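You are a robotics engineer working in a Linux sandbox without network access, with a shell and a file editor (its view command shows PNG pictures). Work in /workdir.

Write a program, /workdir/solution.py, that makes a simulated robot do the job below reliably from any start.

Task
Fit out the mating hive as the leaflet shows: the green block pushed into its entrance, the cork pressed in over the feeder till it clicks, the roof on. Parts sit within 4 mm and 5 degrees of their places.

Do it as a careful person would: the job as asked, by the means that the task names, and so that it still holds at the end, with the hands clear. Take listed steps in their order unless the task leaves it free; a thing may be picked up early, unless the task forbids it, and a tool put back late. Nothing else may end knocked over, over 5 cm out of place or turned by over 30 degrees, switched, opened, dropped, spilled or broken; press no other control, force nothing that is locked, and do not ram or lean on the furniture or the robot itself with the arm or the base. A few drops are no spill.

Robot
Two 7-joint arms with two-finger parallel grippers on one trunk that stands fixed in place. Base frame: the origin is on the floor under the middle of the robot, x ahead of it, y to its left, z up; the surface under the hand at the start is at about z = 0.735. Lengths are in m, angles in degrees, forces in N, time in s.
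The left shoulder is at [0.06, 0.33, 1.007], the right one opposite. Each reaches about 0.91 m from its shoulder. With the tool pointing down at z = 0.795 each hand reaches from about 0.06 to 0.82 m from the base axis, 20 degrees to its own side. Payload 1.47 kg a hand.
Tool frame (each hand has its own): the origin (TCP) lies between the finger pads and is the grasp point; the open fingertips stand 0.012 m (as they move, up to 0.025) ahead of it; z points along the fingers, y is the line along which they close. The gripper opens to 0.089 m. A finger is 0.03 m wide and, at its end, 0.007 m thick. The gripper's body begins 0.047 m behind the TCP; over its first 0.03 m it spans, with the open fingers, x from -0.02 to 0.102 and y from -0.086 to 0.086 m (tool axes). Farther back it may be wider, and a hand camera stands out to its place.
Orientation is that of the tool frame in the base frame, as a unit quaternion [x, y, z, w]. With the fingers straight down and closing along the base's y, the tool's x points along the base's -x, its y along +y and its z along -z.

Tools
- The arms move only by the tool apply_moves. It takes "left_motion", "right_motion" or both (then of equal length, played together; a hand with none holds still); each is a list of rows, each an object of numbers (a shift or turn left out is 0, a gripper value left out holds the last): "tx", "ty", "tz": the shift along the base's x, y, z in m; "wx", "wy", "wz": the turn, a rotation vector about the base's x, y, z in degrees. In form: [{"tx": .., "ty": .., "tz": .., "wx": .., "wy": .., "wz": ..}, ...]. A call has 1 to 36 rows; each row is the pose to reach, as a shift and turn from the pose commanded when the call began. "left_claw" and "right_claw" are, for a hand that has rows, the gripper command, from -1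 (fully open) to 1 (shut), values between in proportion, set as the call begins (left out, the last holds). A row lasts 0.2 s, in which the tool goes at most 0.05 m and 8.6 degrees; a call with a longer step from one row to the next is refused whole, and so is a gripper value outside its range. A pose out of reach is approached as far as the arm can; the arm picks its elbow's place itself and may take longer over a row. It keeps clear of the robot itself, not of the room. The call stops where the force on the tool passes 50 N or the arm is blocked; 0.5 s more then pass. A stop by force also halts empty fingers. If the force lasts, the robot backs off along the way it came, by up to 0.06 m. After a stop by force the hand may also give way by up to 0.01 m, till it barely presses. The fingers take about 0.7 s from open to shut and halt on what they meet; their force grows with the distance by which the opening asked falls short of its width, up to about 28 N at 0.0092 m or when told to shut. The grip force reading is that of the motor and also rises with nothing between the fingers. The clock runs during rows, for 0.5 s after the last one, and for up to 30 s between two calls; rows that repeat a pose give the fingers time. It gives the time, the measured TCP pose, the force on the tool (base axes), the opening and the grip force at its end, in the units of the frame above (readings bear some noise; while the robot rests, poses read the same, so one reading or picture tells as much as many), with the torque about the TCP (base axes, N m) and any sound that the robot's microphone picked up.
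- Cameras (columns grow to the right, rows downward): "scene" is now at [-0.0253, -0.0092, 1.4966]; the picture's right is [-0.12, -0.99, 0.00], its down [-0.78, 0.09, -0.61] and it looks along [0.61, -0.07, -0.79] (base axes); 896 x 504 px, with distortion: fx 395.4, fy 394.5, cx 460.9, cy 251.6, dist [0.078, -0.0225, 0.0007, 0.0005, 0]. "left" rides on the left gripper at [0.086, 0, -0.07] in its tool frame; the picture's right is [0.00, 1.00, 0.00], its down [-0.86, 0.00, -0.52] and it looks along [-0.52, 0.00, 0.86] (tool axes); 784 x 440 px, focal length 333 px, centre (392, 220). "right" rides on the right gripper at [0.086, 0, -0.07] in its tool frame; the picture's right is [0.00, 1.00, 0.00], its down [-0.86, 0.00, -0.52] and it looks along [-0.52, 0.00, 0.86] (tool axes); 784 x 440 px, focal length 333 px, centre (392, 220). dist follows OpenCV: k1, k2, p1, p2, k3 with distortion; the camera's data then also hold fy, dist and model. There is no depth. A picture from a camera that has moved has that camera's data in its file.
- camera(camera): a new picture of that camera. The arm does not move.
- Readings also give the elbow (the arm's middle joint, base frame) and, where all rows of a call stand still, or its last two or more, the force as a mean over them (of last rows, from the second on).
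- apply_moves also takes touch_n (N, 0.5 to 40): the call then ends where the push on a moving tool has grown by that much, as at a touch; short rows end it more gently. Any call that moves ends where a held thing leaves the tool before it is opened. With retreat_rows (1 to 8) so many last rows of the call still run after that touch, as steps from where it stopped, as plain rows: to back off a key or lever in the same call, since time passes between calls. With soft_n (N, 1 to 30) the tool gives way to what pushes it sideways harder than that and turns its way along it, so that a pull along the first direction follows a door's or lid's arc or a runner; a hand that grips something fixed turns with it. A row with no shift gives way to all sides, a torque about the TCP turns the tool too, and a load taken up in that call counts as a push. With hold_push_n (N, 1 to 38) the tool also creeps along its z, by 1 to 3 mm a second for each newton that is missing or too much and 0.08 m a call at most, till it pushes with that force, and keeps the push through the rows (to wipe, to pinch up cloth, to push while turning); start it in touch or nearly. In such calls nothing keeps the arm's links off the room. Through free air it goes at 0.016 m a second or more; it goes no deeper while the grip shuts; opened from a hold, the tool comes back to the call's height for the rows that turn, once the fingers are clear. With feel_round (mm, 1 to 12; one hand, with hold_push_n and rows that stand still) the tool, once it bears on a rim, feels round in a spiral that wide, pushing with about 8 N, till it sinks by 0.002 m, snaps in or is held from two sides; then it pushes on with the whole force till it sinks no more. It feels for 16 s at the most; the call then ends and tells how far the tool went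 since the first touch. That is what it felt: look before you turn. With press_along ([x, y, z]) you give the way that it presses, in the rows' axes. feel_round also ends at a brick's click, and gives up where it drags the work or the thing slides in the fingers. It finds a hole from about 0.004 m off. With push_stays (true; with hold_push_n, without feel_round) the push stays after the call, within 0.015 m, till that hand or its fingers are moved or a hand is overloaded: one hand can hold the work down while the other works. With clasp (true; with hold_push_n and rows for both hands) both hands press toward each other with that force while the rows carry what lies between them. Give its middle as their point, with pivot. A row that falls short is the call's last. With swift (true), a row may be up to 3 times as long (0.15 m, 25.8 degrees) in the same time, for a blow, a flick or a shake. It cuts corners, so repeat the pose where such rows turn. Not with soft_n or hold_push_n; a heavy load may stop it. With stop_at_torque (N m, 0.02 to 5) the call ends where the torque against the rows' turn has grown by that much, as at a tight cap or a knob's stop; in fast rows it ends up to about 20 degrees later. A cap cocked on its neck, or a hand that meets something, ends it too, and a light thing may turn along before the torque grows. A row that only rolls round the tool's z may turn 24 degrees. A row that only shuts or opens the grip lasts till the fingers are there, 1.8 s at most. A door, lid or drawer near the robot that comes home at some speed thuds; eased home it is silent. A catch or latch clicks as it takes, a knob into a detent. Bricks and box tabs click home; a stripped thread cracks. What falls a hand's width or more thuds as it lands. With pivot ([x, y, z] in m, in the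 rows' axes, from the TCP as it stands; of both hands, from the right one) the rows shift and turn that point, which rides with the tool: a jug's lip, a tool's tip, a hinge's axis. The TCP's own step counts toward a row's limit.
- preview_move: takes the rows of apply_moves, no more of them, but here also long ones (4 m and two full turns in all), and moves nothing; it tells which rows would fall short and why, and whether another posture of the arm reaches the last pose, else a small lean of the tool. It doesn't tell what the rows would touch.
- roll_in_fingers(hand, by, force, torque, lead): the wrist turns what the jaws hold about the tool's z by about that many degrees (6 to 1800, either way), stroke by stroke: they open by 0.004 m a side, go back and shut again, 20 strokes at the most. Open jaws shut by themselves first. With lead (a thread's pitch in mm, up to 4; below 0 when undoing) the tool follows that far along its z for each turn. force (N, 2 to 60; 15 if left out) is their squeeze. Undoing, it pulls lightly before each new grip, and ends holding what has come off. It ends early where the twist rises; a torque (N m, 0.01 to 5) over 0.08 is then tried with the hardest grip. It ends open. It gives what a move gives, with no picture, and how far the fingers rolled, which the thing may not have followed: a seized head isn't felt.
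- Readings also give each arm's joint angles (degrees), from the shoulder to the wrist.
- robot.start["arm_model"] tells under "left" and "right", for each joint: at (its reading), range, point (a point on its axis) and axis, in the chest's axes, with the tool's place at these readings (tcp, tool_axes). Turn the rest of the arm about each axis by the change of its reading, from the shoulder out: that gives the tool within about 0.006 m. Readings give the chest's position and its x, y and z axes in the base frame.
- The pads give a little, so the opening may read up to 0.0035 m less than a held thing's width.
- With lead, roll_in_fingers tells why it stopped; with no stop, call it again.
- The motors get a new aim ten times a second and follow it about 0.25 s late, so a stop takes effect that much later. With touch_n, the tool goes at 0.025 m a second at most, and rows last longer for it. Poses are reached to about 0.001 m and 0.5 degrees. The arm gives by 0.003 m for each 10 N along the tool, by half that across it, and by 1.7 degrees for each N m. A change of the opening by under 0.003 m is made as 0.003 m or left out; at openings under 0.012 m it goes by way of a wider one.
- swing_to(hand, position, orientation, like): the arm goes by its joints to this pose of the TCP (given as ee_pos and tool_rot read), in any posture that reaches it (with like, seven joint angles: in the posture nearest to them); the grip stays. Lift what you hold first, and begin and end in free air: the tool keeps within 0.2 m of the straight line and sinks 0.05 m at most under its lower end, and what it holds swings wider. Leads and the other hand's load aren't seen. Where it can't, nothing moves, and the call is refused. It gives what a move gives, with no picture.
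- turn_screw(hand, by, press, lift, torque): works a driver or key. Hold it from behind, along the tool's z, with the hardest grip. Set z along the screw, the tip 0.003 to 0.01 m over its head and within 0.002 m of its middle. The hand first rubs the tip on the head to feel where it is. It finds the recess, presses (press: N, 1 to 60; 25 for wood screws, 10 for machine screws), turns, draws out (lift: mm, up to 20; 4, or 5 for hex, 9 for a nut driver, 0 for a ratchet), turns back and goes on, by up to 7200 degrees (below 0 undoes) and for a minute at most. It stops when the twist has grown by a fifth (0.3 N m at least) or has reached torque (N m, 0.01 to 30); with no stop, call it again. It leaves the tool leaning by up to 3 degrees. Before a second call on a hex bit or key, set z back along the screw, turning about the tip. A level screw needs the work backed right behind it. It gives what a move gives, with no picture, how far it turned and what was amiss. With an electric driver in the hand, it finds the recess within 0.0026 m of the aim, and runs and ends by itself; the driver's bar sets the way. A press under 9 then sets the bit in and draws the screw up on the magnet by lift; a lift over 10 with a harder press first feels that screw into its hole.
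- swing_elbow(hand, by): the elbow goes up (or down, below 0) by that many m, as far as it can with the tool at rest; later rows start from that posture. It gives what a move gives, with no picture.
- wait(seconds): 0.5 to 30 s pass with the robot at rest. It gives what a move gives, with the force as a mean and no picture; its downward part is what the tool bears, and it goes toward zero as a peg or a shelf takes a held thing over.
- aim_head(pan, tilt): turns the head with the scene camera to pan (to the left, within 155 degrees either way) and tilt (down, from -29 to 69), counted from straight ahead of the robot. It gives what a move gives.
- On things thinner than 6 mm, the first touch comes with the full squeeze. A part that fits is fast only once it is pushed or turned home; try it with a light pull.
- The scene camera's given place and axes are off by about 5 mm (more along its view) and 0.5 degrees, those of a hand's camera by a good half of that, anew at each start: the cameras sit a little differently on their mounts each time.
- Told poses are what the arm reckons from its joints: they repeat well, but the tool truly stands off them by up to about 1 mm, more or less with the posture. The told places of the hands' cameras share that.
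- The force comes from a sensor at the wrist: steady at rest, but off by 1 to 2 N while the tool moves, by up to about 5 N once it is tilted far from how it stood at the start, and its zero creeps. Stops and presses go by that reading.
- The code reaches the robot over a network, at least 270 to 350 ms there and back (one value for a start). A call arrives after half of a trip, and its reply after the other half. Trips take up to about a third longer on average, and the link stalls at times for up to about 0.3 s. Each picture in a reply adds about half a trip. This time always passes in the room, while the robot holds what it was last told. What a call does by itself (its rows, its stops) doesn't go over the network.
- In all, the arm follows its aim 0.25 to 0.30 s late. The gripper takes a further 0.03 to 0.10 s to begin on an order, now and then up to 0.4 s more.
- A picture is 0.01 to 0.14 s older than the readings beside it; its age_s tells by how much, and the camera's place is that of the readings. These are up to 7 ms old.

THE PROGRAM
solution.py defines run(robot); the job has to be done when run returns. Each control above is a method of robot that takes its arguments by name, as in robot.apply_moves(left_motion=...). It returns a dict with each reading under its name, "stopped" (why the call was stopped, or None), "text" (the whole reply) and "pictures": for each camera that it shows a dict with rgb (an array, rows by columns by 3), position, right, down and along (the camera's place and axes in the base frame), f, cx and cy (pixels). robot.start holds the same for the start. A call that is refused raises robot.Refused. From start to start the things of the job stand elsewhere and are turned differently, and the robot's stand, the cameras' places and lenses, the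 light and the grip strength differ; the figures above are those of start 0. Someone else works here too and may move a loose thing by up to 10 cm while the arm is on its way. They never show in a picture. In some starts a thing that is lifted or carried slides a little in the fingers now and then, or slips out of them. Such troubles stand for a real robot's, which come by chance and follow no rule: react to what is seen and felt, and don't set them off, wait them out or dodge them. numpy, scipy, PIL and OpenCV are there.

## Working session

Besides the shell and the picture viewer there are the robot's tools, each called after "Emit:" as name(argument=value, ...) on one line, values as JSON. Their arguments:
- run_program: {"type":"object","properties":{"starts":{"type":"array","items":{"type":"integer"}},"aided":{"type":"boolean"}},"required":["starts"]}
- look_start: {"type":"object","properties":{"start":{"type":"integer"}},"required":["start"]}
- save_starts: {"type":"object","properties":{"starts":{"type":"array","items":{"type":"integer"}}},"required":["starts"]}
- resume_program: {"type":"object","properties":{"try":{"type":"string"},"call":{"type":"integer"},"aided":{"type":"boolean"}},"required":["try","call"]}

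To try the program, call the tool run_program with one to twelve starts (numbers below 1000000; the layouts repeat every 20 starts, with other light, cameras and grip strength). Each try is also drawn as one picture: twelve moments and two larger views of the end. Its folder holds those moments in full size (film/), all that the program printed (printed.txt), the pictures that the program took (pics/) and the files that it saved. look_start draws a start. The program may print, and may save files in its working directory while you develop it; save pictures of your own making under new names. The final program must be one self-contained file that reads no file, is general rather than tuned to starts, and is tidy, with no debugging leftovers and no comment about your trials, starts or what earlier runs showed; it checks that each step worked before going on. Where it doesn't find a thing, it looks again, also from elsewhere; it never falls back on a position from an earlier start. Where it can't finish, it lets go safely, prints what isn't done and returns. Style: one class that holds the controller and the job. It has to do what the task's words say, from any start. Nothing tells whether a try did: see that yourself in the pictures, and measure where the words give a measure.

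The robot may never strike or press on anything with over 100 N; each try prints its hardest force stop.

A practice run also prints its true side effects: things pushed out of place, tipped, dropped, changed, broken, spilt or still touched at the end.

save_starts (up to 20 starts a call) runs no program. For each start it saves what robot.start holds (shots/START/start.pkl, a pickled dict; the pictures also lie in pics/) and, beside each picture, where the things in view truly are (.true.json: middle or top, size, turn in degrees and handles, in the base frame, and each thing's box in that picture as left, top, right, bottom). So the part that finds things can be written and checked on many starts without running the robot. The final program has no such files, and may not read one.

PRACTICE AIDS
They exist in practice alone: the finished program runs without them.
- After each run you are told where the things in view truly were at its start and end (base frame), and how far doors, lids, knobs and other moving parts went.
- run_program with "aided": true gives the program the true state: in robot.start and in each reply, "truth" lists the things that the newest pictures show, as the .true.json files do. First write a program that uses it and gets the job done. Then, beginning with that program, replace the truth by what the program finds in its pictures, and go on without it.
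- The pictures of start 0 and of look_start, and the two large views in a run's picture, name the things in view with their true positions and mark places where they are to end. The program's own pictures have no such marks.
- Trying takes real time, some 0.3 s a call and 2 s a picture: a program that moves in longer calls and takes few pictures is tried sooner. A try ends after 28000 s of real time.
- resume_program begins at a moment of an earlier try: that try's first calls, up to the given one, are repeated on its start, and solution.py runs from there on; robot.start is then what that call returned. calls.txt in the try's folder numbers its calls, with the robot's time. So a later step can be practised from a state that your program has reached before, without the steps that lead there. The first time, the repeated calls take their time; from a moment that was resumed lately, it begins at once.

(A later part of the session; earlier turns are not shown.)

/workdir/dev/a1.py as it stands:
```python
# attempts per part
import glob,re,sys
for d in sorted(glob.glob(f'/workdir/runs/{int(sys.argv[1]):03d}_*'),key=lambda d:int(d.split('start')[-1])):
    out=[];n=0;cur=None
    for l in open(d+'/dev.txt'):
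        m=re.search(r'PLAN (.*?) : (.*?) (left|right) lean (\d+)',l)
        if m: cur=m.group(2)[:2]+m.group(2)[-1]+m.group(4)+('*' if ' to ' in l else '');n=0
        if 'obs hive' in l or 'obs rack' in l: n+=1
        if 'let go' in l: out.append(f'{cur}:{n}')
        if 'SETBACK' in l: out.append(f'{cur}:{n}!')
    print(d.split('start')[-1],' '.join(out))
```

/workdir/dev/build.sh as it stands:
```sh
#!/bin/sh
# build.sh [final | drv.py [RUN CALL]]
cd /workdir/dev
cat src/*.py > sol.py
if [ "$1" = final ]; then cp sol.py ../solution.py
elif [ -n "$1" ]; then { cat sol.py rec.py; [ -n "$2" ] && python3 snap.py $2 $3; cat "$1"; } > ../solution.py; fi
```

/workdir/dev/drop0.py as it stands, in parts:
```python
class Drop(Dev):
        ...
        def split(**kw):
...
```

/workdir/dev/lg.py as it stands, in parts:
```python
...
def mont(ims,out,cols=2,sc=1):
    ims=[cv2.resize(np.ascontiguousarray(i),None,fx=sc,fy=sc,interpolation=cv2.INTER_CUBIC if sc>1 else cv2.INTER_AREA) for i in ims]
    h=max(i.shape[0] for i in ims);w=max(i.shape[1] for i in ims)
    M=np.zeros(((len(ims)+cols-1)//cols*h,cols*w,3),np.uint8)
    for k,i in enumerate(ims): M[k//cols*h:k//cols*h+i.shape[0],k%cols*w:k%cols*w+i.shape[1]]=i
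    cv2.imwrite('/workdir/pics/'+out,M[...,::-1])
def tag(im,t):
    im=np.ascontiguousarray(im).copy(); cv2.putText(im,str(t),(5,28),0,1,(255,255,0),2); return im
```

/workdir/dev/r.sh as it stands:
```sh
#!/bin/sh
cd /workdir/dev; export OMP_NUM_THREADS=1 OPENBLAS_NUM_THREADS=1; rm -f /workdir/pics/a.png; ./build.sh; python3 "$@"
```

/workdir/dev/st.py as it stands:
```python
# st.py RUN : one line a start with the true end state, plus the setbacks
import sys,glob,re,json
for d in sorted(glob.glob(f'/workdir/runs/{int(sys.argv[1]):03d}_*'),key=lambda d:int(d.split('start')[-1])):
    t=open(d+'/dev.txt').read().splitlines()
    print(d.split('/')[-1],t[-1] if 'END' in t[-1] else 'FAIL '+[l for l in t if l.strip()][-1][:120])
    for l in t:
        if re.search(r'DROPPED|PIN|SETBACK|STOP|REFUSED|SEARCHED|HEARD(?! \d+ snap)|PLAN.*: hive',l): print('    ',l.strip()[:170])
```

View /workdir/runs/053_start161/film.png

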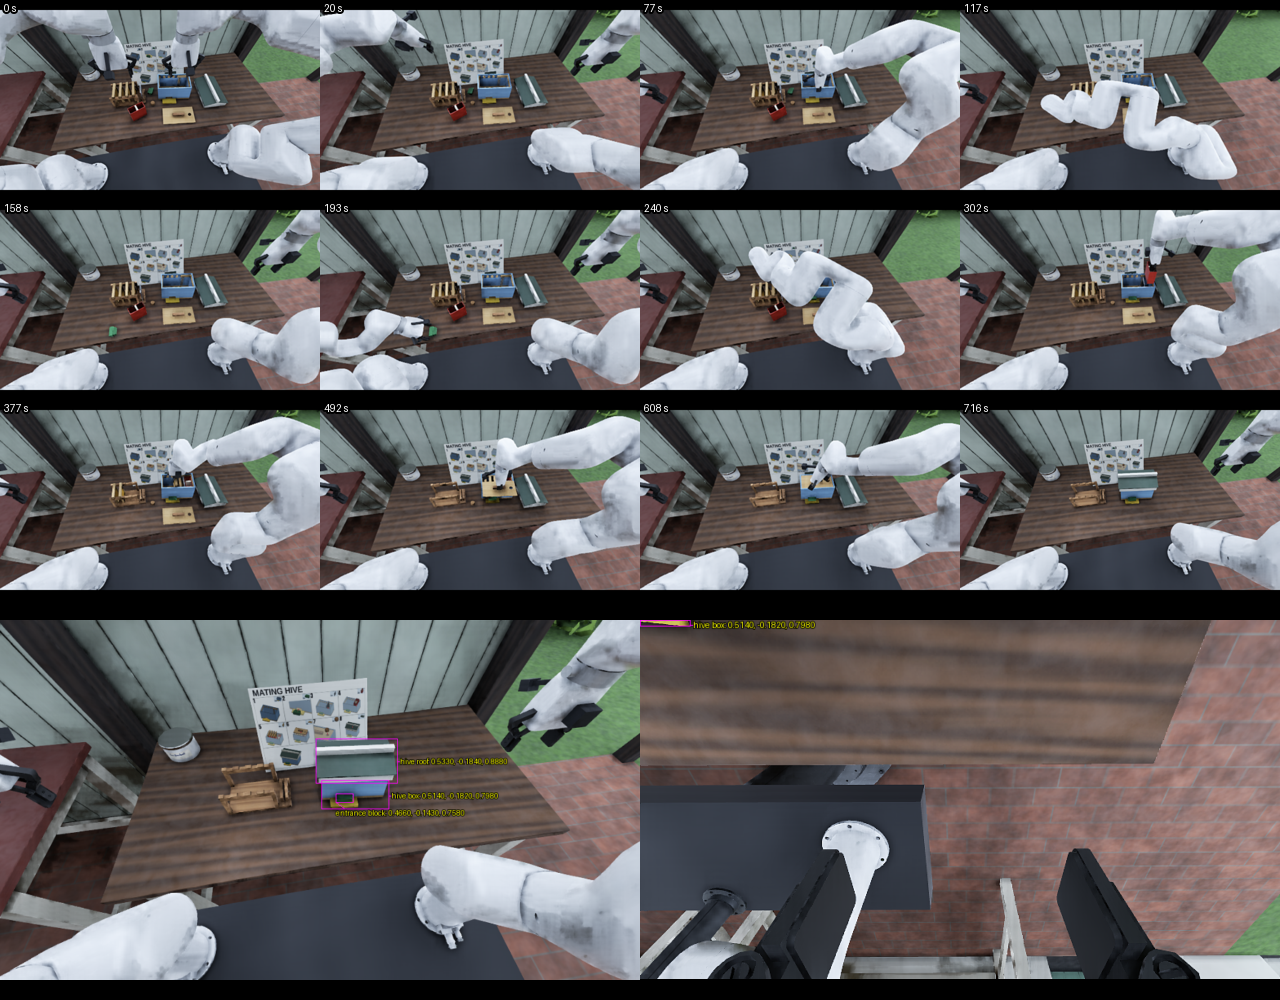

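Emit:
run_program(starts=[162,163,164,165,166,167,168,169,170,171,172,173])

```text
start 162: the program ran to its end; ended at 602 s after 247 calls; force stops 0; side effects: none; picture: runs/054_start162/film.png
truly, at the start (base frame, m): hive box middle [0.568, -0.154, 0.798], turned 98.0 degrees; wax frame middle [0.58, 0.294, 0.801], turned -90.0 degrees; wax frame middle [0.58, 0.252, 0.801], turned -90.0 degrees; wax frame middle [0.58, 0.21, 0.801], turned -90.0 degrees; wax frame middle [0.58, 0.168, 0.801], turned -90.0 degrees; queen excluder middle [0.58, 0.122, 0.796], turned -90.0 degrees; feeder tub middle [0.368, 0.252, 0.786], turned -90.0 degrees; entrance block middle [0.356, 0.132, 0.746], turned -27.0 degrees; crown board middle [0.365, -0.084, 0.747], turned -92.0 degrees; hive roof middle [0.49, -0.459, 0.776], turned 17.0 degrees; cork middle [0.625, 0.034, 0.747], turned -79.0 degrees
truly, at the end (base frame, m): hive box middle [0.569, -0.153, 0.798], turned 98.0 degrees; crown board middle [0.55, -0.155, 0.865], turned 98.0 degrees; hive roof middle [0.55, -0.155, 0.888], turned 98.0 degrees; cork middle [0.539, -0.079, 0.865], turned -178.0 degrees

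start 163: the program ran to its end; ended at 576 s after 236 calls; force stops 0; side effects: none; picture: runs/054_start163/film.png
truly, at the start (base frame, m): hive box middle [0.582, -0.171, 0.798], turned -83.0 degrees; wax frame middle [0.58, 0.194, 0.801], turned -90.0 degrees; wax frame middle [0.58, 0.152, 0.801], turned -90.0 degrees; wax frame middle [0.58, 0.11, 0.801], turned -90.0 degrees; wax frame middle [0.58, 0.068, 0.801], turned -90.0 degrees; queen excluder middle [0.58, 0.022, 0.796], turned -90.0 degrees; feeder tub middle [0.468, 0.241, 0.786], turned 167.0 degrees; entrance block middle [0.39, 0.087, 0.746], turned -145.0 degrees; crown board middle [0.392, -0.124, 0.747], turned -83.0 degrees; hive roof middle [0.508, -0.503, 0.776], turned -148.0 degrees; cork middle [0.686, 0.141, 0.747], turned 53.0 degrees
truly, at the end (base frame, m): hive box middle [0.582, -0.17, 0.798], turned -83.0 degrees; entrance block middle [0.527, -0.142, 0.758], turned -83.0 degrees; crown board middle [0.602, -0.168, 0.865], turned -83.0 degrees; hive roof middle [0.603, -0.168, 0.888], turned 97.0 degrees; cork middle [0.612, -0.245, 0.865], turned -22.0 degrees

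start 164: the program ran to its end; ended at 529 s after 225 calls; force stops 0; side effects: none; picture: runs/054_start164/film.png
truly, at the start (base frame, m): hive box middle [0.578, -0.254, 0.798], turned -99.0 degrees; wax frame middle [0.58, 0.144, 0.801], turned -90.0 degrees; wax frame middle [0.58, 0.102, 0.801], turned -90.0 degrees; wax frame middle [0.58, 0.06, 0.801], turned -90.0 degrees; wax frame middle [0.58, 0.018, 0.801], turned -90.0 degrees; queen excluder middle [0.58, -0.028, 0.796], turned -90.0 degrees; feeder tub middle [0.416, 0.128, 0.786], turned 85.0 degrees; entrance block middle [0.588, 0.249, 0.746], turned 63.0 degrees; crown board middle [0.382, -0.272, 0.747], turned -93.0 degrees; hive roof middle [0.573, -0.568, 0.776], turned -162.0 degrees; cork middle [0.352, -0.081, 0.747], turned -178.0 degrees
truly, at the end (base frame, m): hive box middle [0.58, -0.253, 0.798], turned -99.0 degrees; wax frame middle [0.613, -0.174, 0.803], turned -99.0 degrees; entrance block middle [0.535, -0.211, 0.758], turned -99.0 degrees; crown board middle [0.6, -0.257, 0.865], turned -99.0 degrees; hive roof middle [0.599, -0.258, 0.888], turned 81.0 degrees; cork middle [0.588, -0.333, 0.865], turned 92.0 degrees

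start 165: the program ran to its end; ended at 533 s after 225 calls; force stops 0; side effects: none; picture: runs/054_start165/film.png
truly, at the start (base frame, m): hive box middle [0.438, -0.157, 0.798], turned -92.0 degrees; wax frame middle [0.48, 0.244, 0.801], turned -90.0 degrees; wax frame middle [0.48, 0.202, 0.801], turned -90.0 degrees; wax frame middle [0.48, 0.16, 0.801], turned -90.0 degrees; wax frame middle [0.48, 0.118, 0.801], turned -90.0 degrees; queen excluder middle [0.48, 0.072, 0.796], turned -90.0 degrees; feeder tub middle [0.273, 0.12, 0.786], turned 111.0 degrees; entrance block middle [0.377, 0.031, 0.746], turned 115.0 degrees; crown board middle [0.257, -0.184, 0.747], turned -89.0 degrees; hive roof middle [0.46, -0.529, 0.776], turned -4.0 degrees; cork middle [0.573, -0.048, 0.747], turned 161.0 degrees
truly, at the end (base frame, m): hive box middle [0.438, -0.156, 0.798], turned -92.0 degrees; entrance block middle [0.388, -0.12, 0.758], turned -92.0 degrees; crown board middle [0.458, -0.156, 0.865], turned -92.0 degrees; hive roof middle [0.458, -0.157, 0.888], turned 88.0 degrees; cork middle [0.456, -0.233, 0.865], turned -166.0 degrees

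start 166: the program ran to its end; ended at 553 s after 230 calls; force stops 0; side effects: none; picture: runs/054_start166/film.png
truly, at the start (base frame, m): hive box middle [0.476, -0.322, 0.798], turned -76.0 degrees; wax frame middle [0.48, 0.094, 0.801], turned -90.0 degrees; wax frame middle [0.48, 0.052, 0.801], turned -90.0 degrees; wax frame middle [0.48, 0.01, 0.801], turned -90.0 degrees; wax frame middle [0.48, -0.032, 0.801], turned -90.0 degrees; queen excluder middle [0.48, -0.078, 0.796], turned -90.0 degrees; feeder tub middle [0.353, 0.215, 0.786], turned -171.0 degrees; entrance block middle [0.35, -0.082, 0.746], turned -176.0 degrees; crown board middle [0.273, -0.274, 0.747], turned -84.0 degrees; hive roof middle [0.531, -0.655, 0.776], turned -108.0 degrees; cork middle [0.371, 0.006, 0.747], turned 129.0 degrees; hive leaflet middle [0.732, -0.211, 0.868], turned -92.0 degrees
truly, at the end (base frame, m): hive box middle [0.475, -0.321, 0.798], turned -63.0 degrees; wax frame middle [0.455, -0.238, 0.803], turned -63.0 degrees; wax frame middle [0.471, -0.268, 0.803], turned -63.0 degrees; wax frame middle [0.486, -0.298, 0.803], turned -63.0 degrees; wax frame middle [0.501, -0.329, 0.803], turned -63.0 degrees; queen excluder middle [0.513, -0.351, 0.798], turned -63.0 degrees; feeder tub middle [0.528, -0.382, 0.798], turned 117.0 degrees; entrance block middle [0.414, -0.314, 0.758], turned -63.0 degrees; hive roof middle [0.492, -0.312, 0.888], turned 117.0 degrees; cork middle [0.529, -0.38, 0.865], turned 85.0 degrees

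start 167: the program ran to its end; ended at 520 s after 207 calls; force stops 0; side effects: none; picture: runs/054_start167/film.png
truly, at the start (base frame, m): hive box middle [0.5, -0.178, 0.798], turned -92.0 degrees; wax frame middle [0.53, 0.194, 0.801], turned -90.0 degrees; wax frame middle [0.53, 0.152, 0.801], turned -90.0 degrees; wax frame middle [0.53, 0.11, 0.801], turned -90.0 degrees; wax frame middle [0.53, 0.068, 0.801], turned -90.0 degrees; queen excluder middle [0.53, 0.022, 0.796], turned -90.0 degrees; feeder tub middle [0.37, 0.178, 0.786], turned 26.0 degrees; entrance block middle [0.362, 0.315, 0.746], turned -129.0 degrees; crown board middle [0.32, -0.209, 0.747], turned -88.0 degrees; hive roof middle [0.465, -0.511, 0.776], turned 140.0 degrees; cork middle [0.296, -0.029, 0.747], turned -144.0 degrees; hive leaflet middle [0.76, -0.101, 0.868], turned -85.0 degrees
truly, at the end (base frame, m): hive box middle [0.5, -0.177, 0.798], turned -92.0 degrees; wax frame middle [0.523, -0.096, 0.803], turned -92.0 degrees; wax frame middle [0.522, -0.129, 0.803], turned -92.0 degrees; wax frame middle [0.521, -0.164, 0.803], turned -92.0 degrees; wax frame middle [0.519, -0.198, 0.803], turned -92.0 degrees; queen excluder middle [0.519, -0.223, 0.798], turned -92.0 degrees; feeder tub middle [0.518, -0.256, 0.798], turned -92.0 degrees; entrance block middle [0.45, -0.141, 0.758], turned -92.0 degrees; crown board middle [0.521, -0.179, 0.865], turned -92.0 degrees; hive roof middle [0.52, -0.177, 0.888], turned -91.0 degrees; cork middle [0.519, -0.256, 0.865], turned 124.0 degrees

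start 168: the program ran to its end; ended at 582 s after 244 calls; force stops 0; side effects: none; picture: runs/054_start168/film.png
truly, at the start (base frame, m): hive box middle [0.519, -0.103, 0.798], turned -82.0 degrees; wax frame middle [0.53, 0.244, 0.801], turned -90.0 degrees; wax frame middle [0.53, 0.202, 0.801], turned -90.0 degrees; wax frame middle [0.53, 0.16, 0.801], turned -90.0 degrees; wax frame middle [0.53, 0.118, 0.801], turned -90.0 degrees; queen excluder middle [0.53, 0.072, 0.796], turned -90.0 degrees; feeder tub middle [0.668, 0.305, 0.786], turned 122.0 degrees; entrance block middle [0.379, 0.146, 0.746], turned 43.0 degrees; crown board middle [0.326, -0.168, 0.747], turned -98.0 degrees; hive roof middle [0.481, -0.454, 0.776], turned -143.0 degrees; cork middle [0.336, 0.04, 0.747], turned -8.0 degrees; hive leaflet middle [0.775, -0.24, 0.868], turned -91.0 degrees
truly, at the end (base frame, m): hive box middle [0.519, -0.102, 0.798], turned -82.0 degrees; feeder tub middle [0.55, -0.175, 0.798], turned -82.0 degrees; entrance block middle [0.463, -0.074, 0.758], turned -82.0 degrees; crown board middle [0.539, -0.099, 0.865], turned -82.0 degrees; hive roof middle [0.539, -0.098, 0.888], turned 98.0 degrees; cork middle [0.549, -0.175, 0.865], turned -97.0 degrees

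start 169: the program ran to its end; ended at 535 s after 216 calls; force stops 0; side effects: none; picture: runs/054_start169/film.png
truly, at the start (base frame, m): hive box middle [0.458, -0.287, 0.798], turned -97.0 degrees; wax frame middle [0.48, 0.144, 0.801], turned -90.0 degrees; wax frame middle [0.48, 0.102, 0.801], turned -90.0 degrees; wax frame middle [0.48, 0.06, 0.801], turned -90.0 degrees; wax frame middle [0.48, 0.018, 0.801], turned -90.0 degrees; queen excluder middle [0.48, -0.028, 0.796], turned -90.0 degrees; feeder tub middle [0.333, 0.175, 0.786], turned 153.0 degrees; entrance block middle [0.363, -0.038, 0.746], turned 80.0 degrees; crown board middle [0.268, -0.24, 0.747], turned -84.0 degrees; hive roof middle [0.596, -0.559, 0.776], turned -18.0 degrees; cork middle [0.301, 0.085, 0.747], turned -108.0 degrees; hive leaflet middle [0.714, -0.184, 0.868], turned -102.0 degrees
truly, at the end (base frame, m): hive box middle [0.459, -0.287, 0.798], turned -97.0 degrees; wax frame middle [0.476, -0.309, 0.803], turned -97.0 degrees; queen excluder middle [0.474, -0.333, 0.798], turned -97.0 degrees; entrance block middle [0.413, -0.246, 0.758], turned -97.0 degrees; crown board middle [0.479, -0.289, 0.865], turned -97.0 degrees; hive roof middle [0.48, -0.289, 0.888], turned 83.0 degrees

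start 170: the program ran to its end; ended at 608 s after 244 calls; force stops 0; side effects: none; picture: runs/054_start170/film.png
truly, at the start (base frame, m): hive box middle [0.489, -0.18, 0.798], turned -94.0 degrees; wax frame middle [0.48, 0.194, 0.801], turned -90.0 degrees; wax frame middle [0.48, 0.152, 0.801], turned -90.0 degrees; wax frame middle [0.48, 0.11, 0.801], turned -90.0 degrees; wax frame middle [0.48, 0.068, 0.801], turned -90.0 degrees; queen excluder middle [0.48, 0.022, 0.796], turned -90.0 degrees; feeder tub middle [0.298, 0.225, 0.786], turned -1.0 degrees; entrance block middle [0.327, 0.076, 0.746], turned 157.0 degrees; crown board middle [0.289, -0.204, 0.747], turned -102.0 degrees; hive roof middle [0.418, -0.461, 0.776], turned 6.0 degrees; cork middle [0.333, -0.052, 0.747], turned -156.0 degrees; hive leaflet middle [0.728, -0.137, 0.868], turned -94.0 degrees
truly, at the end (base frame, m): hive box middle [0.488, -0.179, 0.798], turned -94.0 degrees; feeder tub middle [0.502, -0.257, 0.798], turned -93.0 degrees; entrance block middle [0.439, -0.142, 0.758], turned -94.0 degrees; crown board middle [0.507, -0.18, 0.865], turned -94.0 degrees; hive roof middle [0.507, -0.179, 0.888], turned 86.0 degrees; cork middle [0.502, -0.257, 0.865], turned -175.0 degrees
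Trying again: the fingers missed the block.

start 171: the program ran to its end; ended at 580 s after 237 calls; force stops 0; side effects: none; picture: runs/054_start171/film.png
truly, at the start (base frame, m): hive box middle [0.556, -0.23, 0.798], turned 91.0 degrees; wax frame middle [0.58, 0.144, 0.801], turned -90.0 degrees; wax frame middle [0.58, 0.102, 0.801], turned -90.0 degrees; wax frame middle [0.58, 0.06, 0.801], turned -90.0 degrees; wax frame middle [0.58, 0.018, 0.801], turned -90.0 degrees; queen excluder middle [0.58, -0.028, 0.796], turned -90.0 degrees; feeder tub middle [0.446, 0.212, 0.786], turned 45.0 degrees; entrance block middle [0.437, 0.089, 0.746], turned 148.0 degrees; crown board middle [0.385, -0.26, 0.747], turned -92.0 degrees; hive roof middle [0.521, -0.559, 0.776], turned -133.0 degrees; cork middle [0.46, 0.017, 0.747], turned 174.0 degrees
truly, at the end (base frame, m): hive box middle [0.557, -0.229, 0.798], turned 90.0 degrees; entrance block middle [0.608, -0.263, 0.758], turned 90.0 degrees; crown board middle [0.538, -0.228, 0.865], turned 90.0 degrees; hive roof middle [0.538, -0.229, 0.888], turned -90.0 degrees; cork middle [0.537, -0.151, 0.865], turned 17.0 degrees
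Trying again: the fingers missed the roof.

start 172: the program ran to its end; ended at 497 s after 209 calls; force stops 0; side effects: none; picture: runs/054_start172/film.png
truly, at the start (base frame, m): hive box middle [0.475, -0.211, 0.798], turned -82.0 degrees; wax frame middle [0.48, 0.144, 0.801], turned -90.0 degrees; wax frame middle [0.48, 0.102, 0.801], turned -90.0 degrees; wax frame middle [0.48, 0.06, 0.801], turned -90.0 degrees; wax frame middle [0.48, 0.018, 0.801], turned -90.0 degrees; queen excluder middle [0.48, -0.028, 0.796], turned -90.0 degrees; feeder tub middle [0.268, 0.162, 0.786], turned -93.0 degrees; entrance block middle [0.265, -0.01, 0.746], turned 175.0 degrees; crown board middle [0.273, -0.265, 0.747], turned -95.0 degrees; hive roof middle [0.436, -0.66, 0.776], turned 1.0 degrees; cork middle [0.341, 0.044, 0.747], turned 6.0 degrees; hive leaflet middle [0.716, -0.216, 0.868], turned -87.0 degrees
truly, at the end (base frame, m): hive box middle [0.477, -0.212, 0.798], turned -82.0 degrees; feeder tub middle [0.508, -0.286, 0.798], turned 98.0 degrees; entrance block middle [0.421, -0.185, 0.758], turned -82.0 degrees; crown board middle [0.497, -0.209, 0.865], turned -82.0 degrees; hive roof middle [0.497, -0.21, 0.888], turned 98.0 degrees; cork middle [0.508, -0.285, 0.865], turned -55.0 degrees

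start 173: the program ran to its end; ended at 715 s after 287 calls; force stops 0; side effects: none; picture: runs/054_start173/film.png
truly, at the start (base frame, m): hive box middle [0.545, -0.095, 0.798], turned -97.0 degrees; wax frame middle [0.58, 0.244, 0.801], turned -90.0 degrees; wax frame middle [0.58, 0.202, 0.801], turned -90.0 degrees; wax frame middle [0.58, 0.16, 0.801], turned -90.0 degrees; wax frame middle [0.58, 0.118, 0.801], turned -90.0 degrees; queen excluder middle [0.58, 0.072, 0.796], turned -90.0 degrees; feeder tub middle [0.604, 0.366, 0.786], turned 47.0 degrees; entrance block middle [0.395, 0.026, 0.746], turned 26.0 degrees; crown board middle [0.374, -0.186, 0.747], turned -88.0 degrees; hive roof middle [0.591, -0.459, 0.776], turned 90.0 degrees; cork middle [0.353, 0.137, 0.747], turned -40.0 degrees; bee fondant tin middle [0.86, 0.47, 0.775], turned -90.0 degrees
truly, at the end (base frame, m): hive box middle [0.547, -0.094, 0.798], turned -97.0 degrees; feeder tub middle [0.558, -0.171, 0.798], turned -97.0 degrees; entrance block middle [0.5, -0.054, 0.758], turned -97.0 degrees; crown board middle [0.567, -0.097, 0.865], turned -97.0 degrees; hive roof middle [0.566, -0.096, 0.888], turned -97.0 degrees; cork middle [0.558, -0.173, 0.865], turned 158.0 degrees
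Trying again: the cork slipped out of the fingers.
```

```bash
cd /workdir/runs; ls 054_start162 054_start162/pics | head -30; ls 054_start162/pics | wc -l; ls 054_start162/film; cat ../dev/s.sh; tail -12 054_start162/calls.txt | cut -c1-200
```

```text
054_start162:
calls.txt
film
film.png
pics
printed.txt
solution.py

054_start162/pics:
000_left.json
000_left.png
000_right.json
000_right.png
000_scene.json
000_scene.png
007_scene.json
007_scene.png
009_left.json
009_left.png
012_left.json
012_left.png
016_right.json
016_right.png
018_right.json
018_right.png
022_left.json
022_left.png
025_left.json
025_left.png
033_left.json
100
00_0s.png
01_20s.png
02_73s.png
03_103s.png
04_133s.png
05_174s.png
06_208s.png
07_265s.png
08_334s.png
09_418s.png
10_494s.png
11_602s.png
#!/bin/sh
cd /workdir/dev; date; python3 st.py $1 | sed 's/; the commanded pose is now the measured one//; s/!! SETBACK/!!/; s/ out of the fingers//' | grep -v "STOP.*left the tool\|HEARD.*thud\|PLAN.*: hive" | cut -c1-150; python3 a1.py $1 | sed 's/ [a-z]*[0-9]*:1\b//g'
236 569.9 s apply_moves
237 573.2 s apply_moves
238 573.5 s camera
239 582.9 s apply_moves
240 584.0 s apply_moves
241 588.0 s apply_moves
242 589.3 s apply_moves
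243 590.9 s apply_moves
244 592.0 s apply_moves
245 594.2 s apply_moves
246 594.6 s camera
247 601.6 s apply_moves
```

View /workdir/runs/054_start162/film.png

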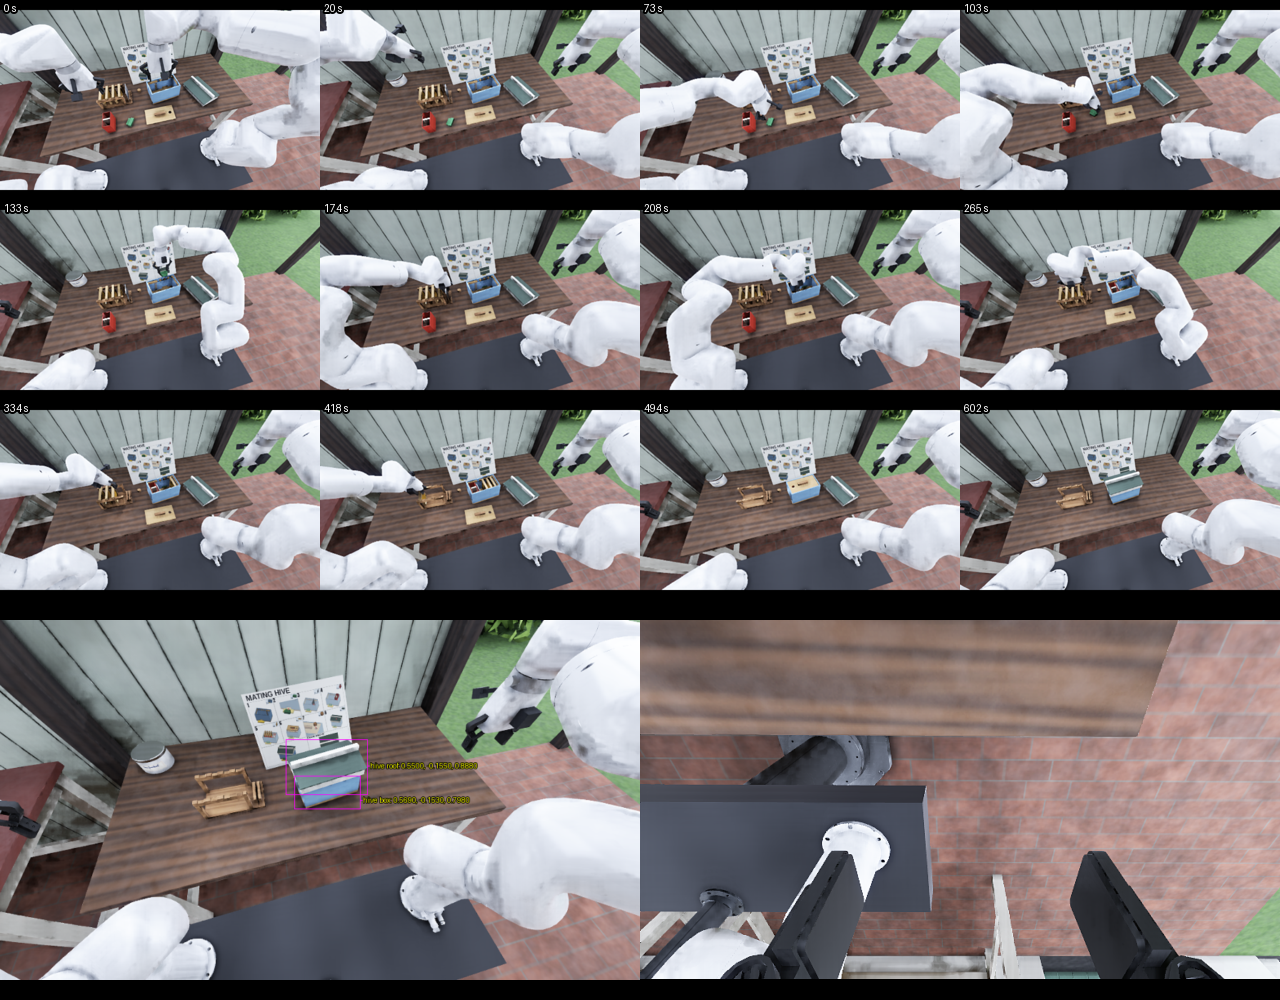

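```bash
cd /workdir/dev && cat lg.py | head -40; ls /workdir/runs/054_start162/pics/*.png | tail -9
```

```text
import pickle,cv2,numpy as np,glob
from scipy.spatial.transform import Rotation as Rot
def folder(run):
    a,*b=str(run).split('.')
    return glob.glob(f'/workdir/runs/{int(a):03d}_start'+(b[0] if b else '*'))[0]
def raw(d): return sum((pickle.load(open(f,'rb')) for f in sorted(glob.glob(d+'/log*.pkl'))),[])
def load(run):
    L=raw(folder(run))
    for n,kw,o in L:
        for c,p in o['pictures'].items(): p['rgb']=cv2.imdecode(p['rgb'],1)
    return L
def mont(ims,out,cols=2,sc=1):
    ims=[cv2.resize(np.ascontiguousarray(i),None,fx=sc,fy=sc,interpolation=cv2.INTER_CUBIC if sc>1 else cv2.INTER_AREA) for i in ims]
    h=max(i.shape[0] for i in ims);w=max(i.shape[1] for i in ims)
    M=np.zeros(((len(ims)+cols-1)//cols*h,cols*w,3),np.uint8)
    for k,i in enumerate(ims): M[k//cols*h:k//cols*h+i.shape[0],k%cols*w:k%cols*w+i.shape[1]]=i
    cv2.imwrite('/workdir/pics/'+out,M[...,::-1])
def tag(im,t):
    im=np.ascontiguousarray(im).copy(); cv2.putText(im,str(t),(5,28),0,1,(255,255,0),2); return im
/workdir/runs/054_start162/pics/228_right.png
/workdir/runs/054_start162/pics/236_right.png
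/workdir/runs/054_start162/pics/240_left.png
/workdir/runs/054_start162/pics/246_left.png
/workdir/runs/054_start162/pics/255_left.png
/workdir/runs/054_start162/pics/268_right.png
/workdir/runs/054_start162/pics/270_right.png
/workdir/runs/054_start162/pics/276_right.png
/workdir/runs/054_start162/pics/285_right.png
```

```bash
cd /workdir/dev && cat > ends.py <<'E'
import sys,glob,cv2
from lg import mont,tag
run=sys.argv[1]; ks=[int(k) for k in sys.argv[2].split(',')]
ims=[]
for d in sorted(glob.glob(f'/workdir/runs/{run}_start*')):
    f=[p for p in sorted(glob.glob(d+'/pics/*.png')) if 'scene' not in p]
    for k in ks: ims.append(tag(cv2.imread(f[k])[...,::-1],d.split('start')[1]+' '+f[k].split('/')[-1][:-4]))
mont(ims,sys.argv[3],int(sys.argv[4]),float(sys.argv[5]))
E
./r.sh ends.py 054 -6,-5,-4 ends054.png 6 0.4
```

```text
(no output)
```

View /workdir/pics/ends054.png

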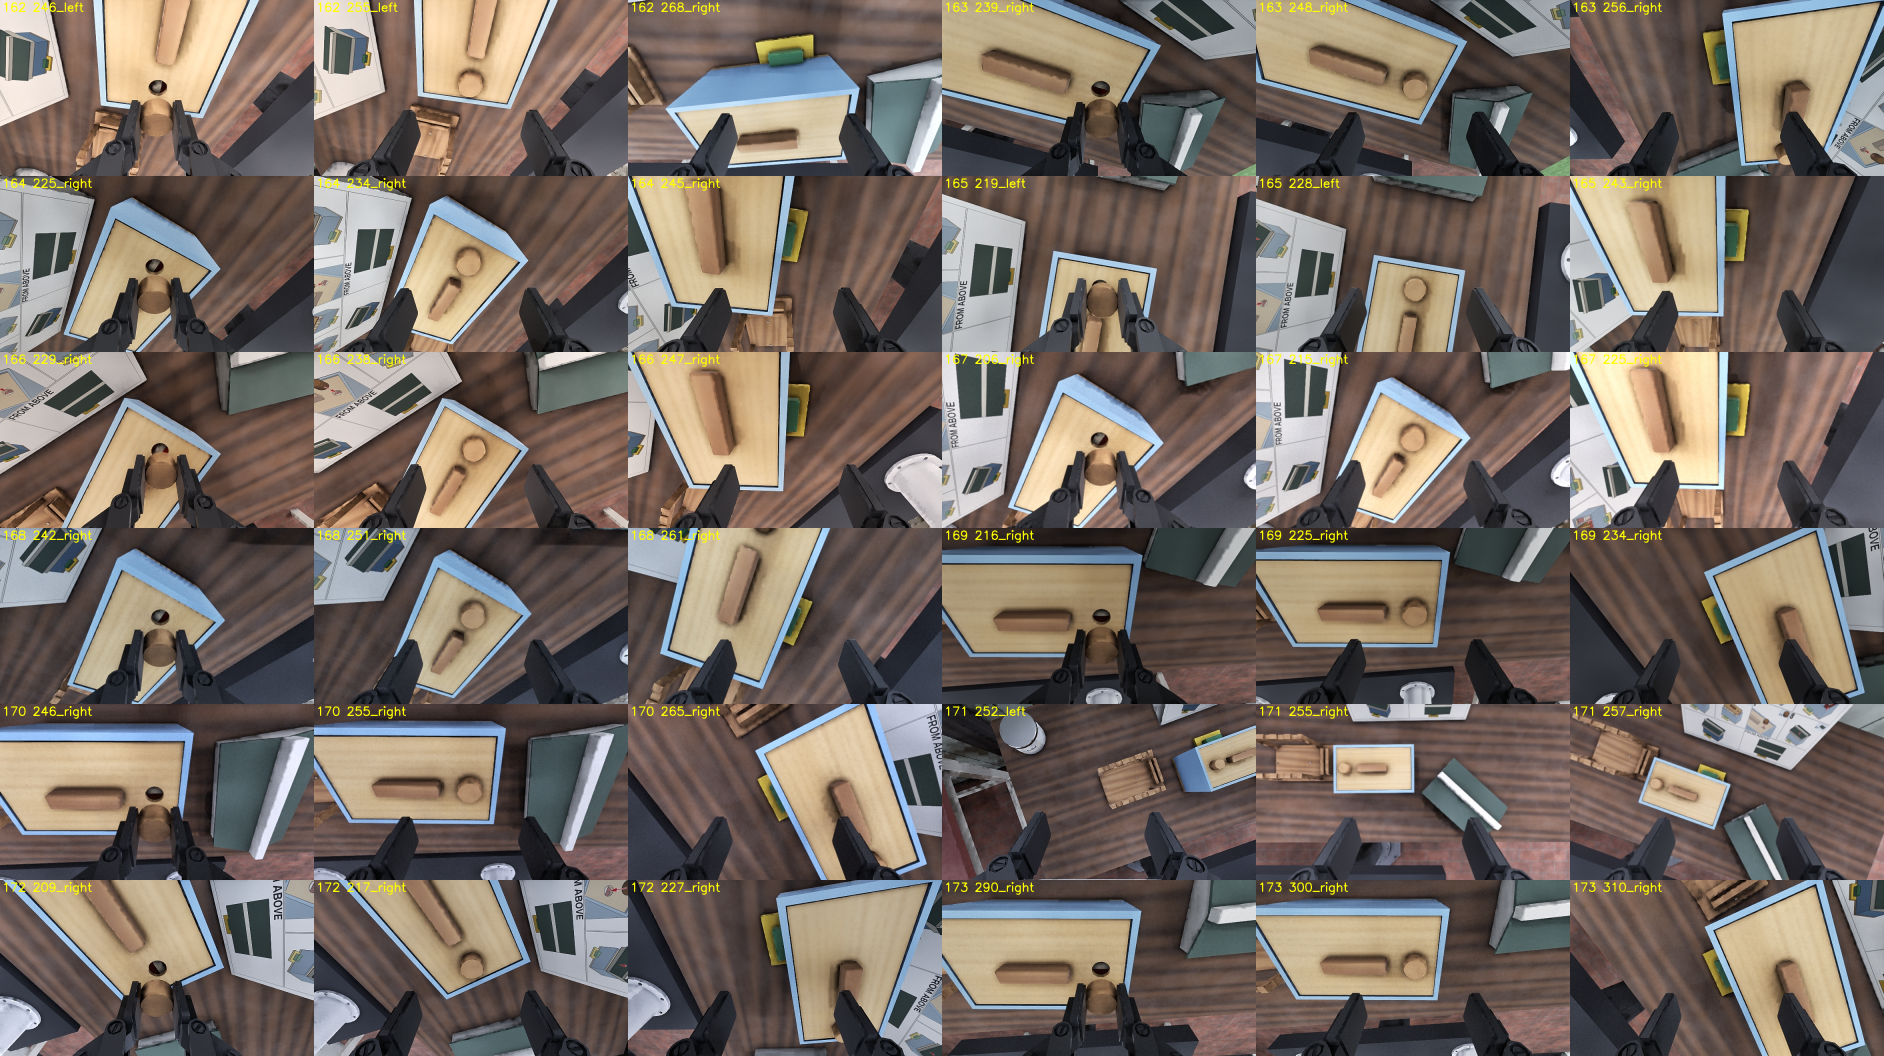

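```bash
cd /workdir/dev && cat > m054.py <<'E'
import numpy as np
D={162:dict(hive=(569,-153,98),board=(550,-155,98),roof=(550,-155,98),cork=(539,-79,0)),
163:dict(hive=(582,-170,-83),block=(527,-142,-83),board=(602,-168,-83),roof=(603,-168,97),cork=(612,-245,0)),
164:dict(hive=(580,-253,-99),block=(535,-211,-99),board=(600,-257,-99),roof=(599,-258,81),cork=(588,-333,0)),
165:dict(hive=(438,-156,-92),block=(388,-120,-92),board=(458,-156,-92),roof=(458,-157,88),cork=(456,-233,0)),
166:dict(hive=(475,-321,-63),block=(414,-314,-63),roof=(492,-312,117),cork=(529,-380,0)),
167:dict(hive=(500,-177,-92),block=(450,-141,-92),board=(521,-179,-92),roof=(520,-177,-91),cork=(519,-256,0)),
168:dict(hive=(519,-102,-82),block=(463,-74,-82),board=(539,-99,-82),roof=(539,-98,98),cork=(549,-175,0)),
169:dict(hive=(459,-287,-97),block=(413,-246,-97),board=(479,-289,-97),roof=(480,-289,83)),
170:dict(hive=(488,-179,-94),block=(439,-142,-94),board=(507,-180,-94),roof=(507,-179,86),cork=(502,-257,0)),
171:dict(hive=(557,-229,90),block=(608,-263,90),board=(538,-228,90),roof=(538,-229,-90),cork=(537,-151,0)),
172:dict(hive=(477,-212,-82),block=(421,-185,-82),board=(497,-209,-82),roof=(497,-210,98),cork=(508,-285,0)),
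173:dict(hive=(547,-94,-97),block=(500,-54,-97),board=(567,-97,-97),roof=(566,-96,-97),cork=(558,-173,0))}
for s,d in D.items():
    h=d.pop('hive');a=np.radians(h[2]);R=np.array([[np.cos(a),np.sin(a)],[-np.sin(a),np.cos(a)]])
    print(s,'  '.join(f"{n} {np.round(R@(np.array(v[:2])-h[:2])-(0,20),1).tolist()}" for n,v in d.items()))
E
./r.sh m054.py; grep -n "def make_things" -A62 src/40_reach.py | grep -n -i "seat\|block\|cork" | cut -c1-170
```

```text
162 board [0.7, -0.9]  roof [0.7, -0.9]  cork [77.5, -0.6]
163 block [-34.5, -71.2]  board [0.5, 0.1]  roof [0.6, 1.1]  cork [78.1, 0.6]
164 block [-34.4, -71.0]  board [0.8, 0.4]  roof [2.0, -0.5]  cork [77.8, 0.4]
165 block [-34.2, -71.2]  board [-0.7, -0.0]  roof [0.3, 0.0]  cork [76.3, 0.7]
166 block [-33.9, -71.2]  roof [-0.3, -0.8]  cork [77.1, 1.3]
167 block [-34.2, -71.2]  board [1.3, 1.1]  roof [-0.7, -0.0]  cork [78.3, 1.7]
168 block [-35.5, -71.6]  board [-0.2, 0.2]  roof [-1.2, 0.4]  cork [76.5, -0.5]
169 block [-35.1, -70.7]  board [-0.5, 0.1]  roof [-0.6, 1.1]
170 block [-33.5, -71.5]  board [-0.3, -1.0]  roof [-1.3, -1.0]  cork [76.8, -0.6]
171 block [-34.0, -71.0]  board [1.0, -1.0]  roof [-0.0, -1.0]  cork [78.0, 0.0]
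172 block [-34.5, -71.7]  board [-0.2, 0.2]  roof [0.8, 0.1]  cork [76.6, 0.5]
173 block [-34.0, -71.5]  board [0.5, 0.2]  roof [-0.3, -0.9]  cork [77.1, 0.5]
4:180-    `seats` are a part's right poses in the hive, `turns` the yaws at which it looks the same and
7:183-    part. A part that touches down within `slack` of its seat is in. One that got lost has `last`,
11:187-    def thing(name, solids, spacing, colour, handles=(), seat=None, turns=(0,), aside=0, slack=4, sides=SIDES):
16:192-                      seats=[pose(seat, (0, 0, turn)) for turn in turns] if seat else [],
23:199-        thing("block", block_solids(), 2, "green", block_grips(), (ENTRANCE_X, -71.2, FLOOR)),
32:208-        thing("cork", cork_solids(), 2, "cork", cork_grips(), (HOLE_X, 0, LEDGE), range(0, 360, 20),
```

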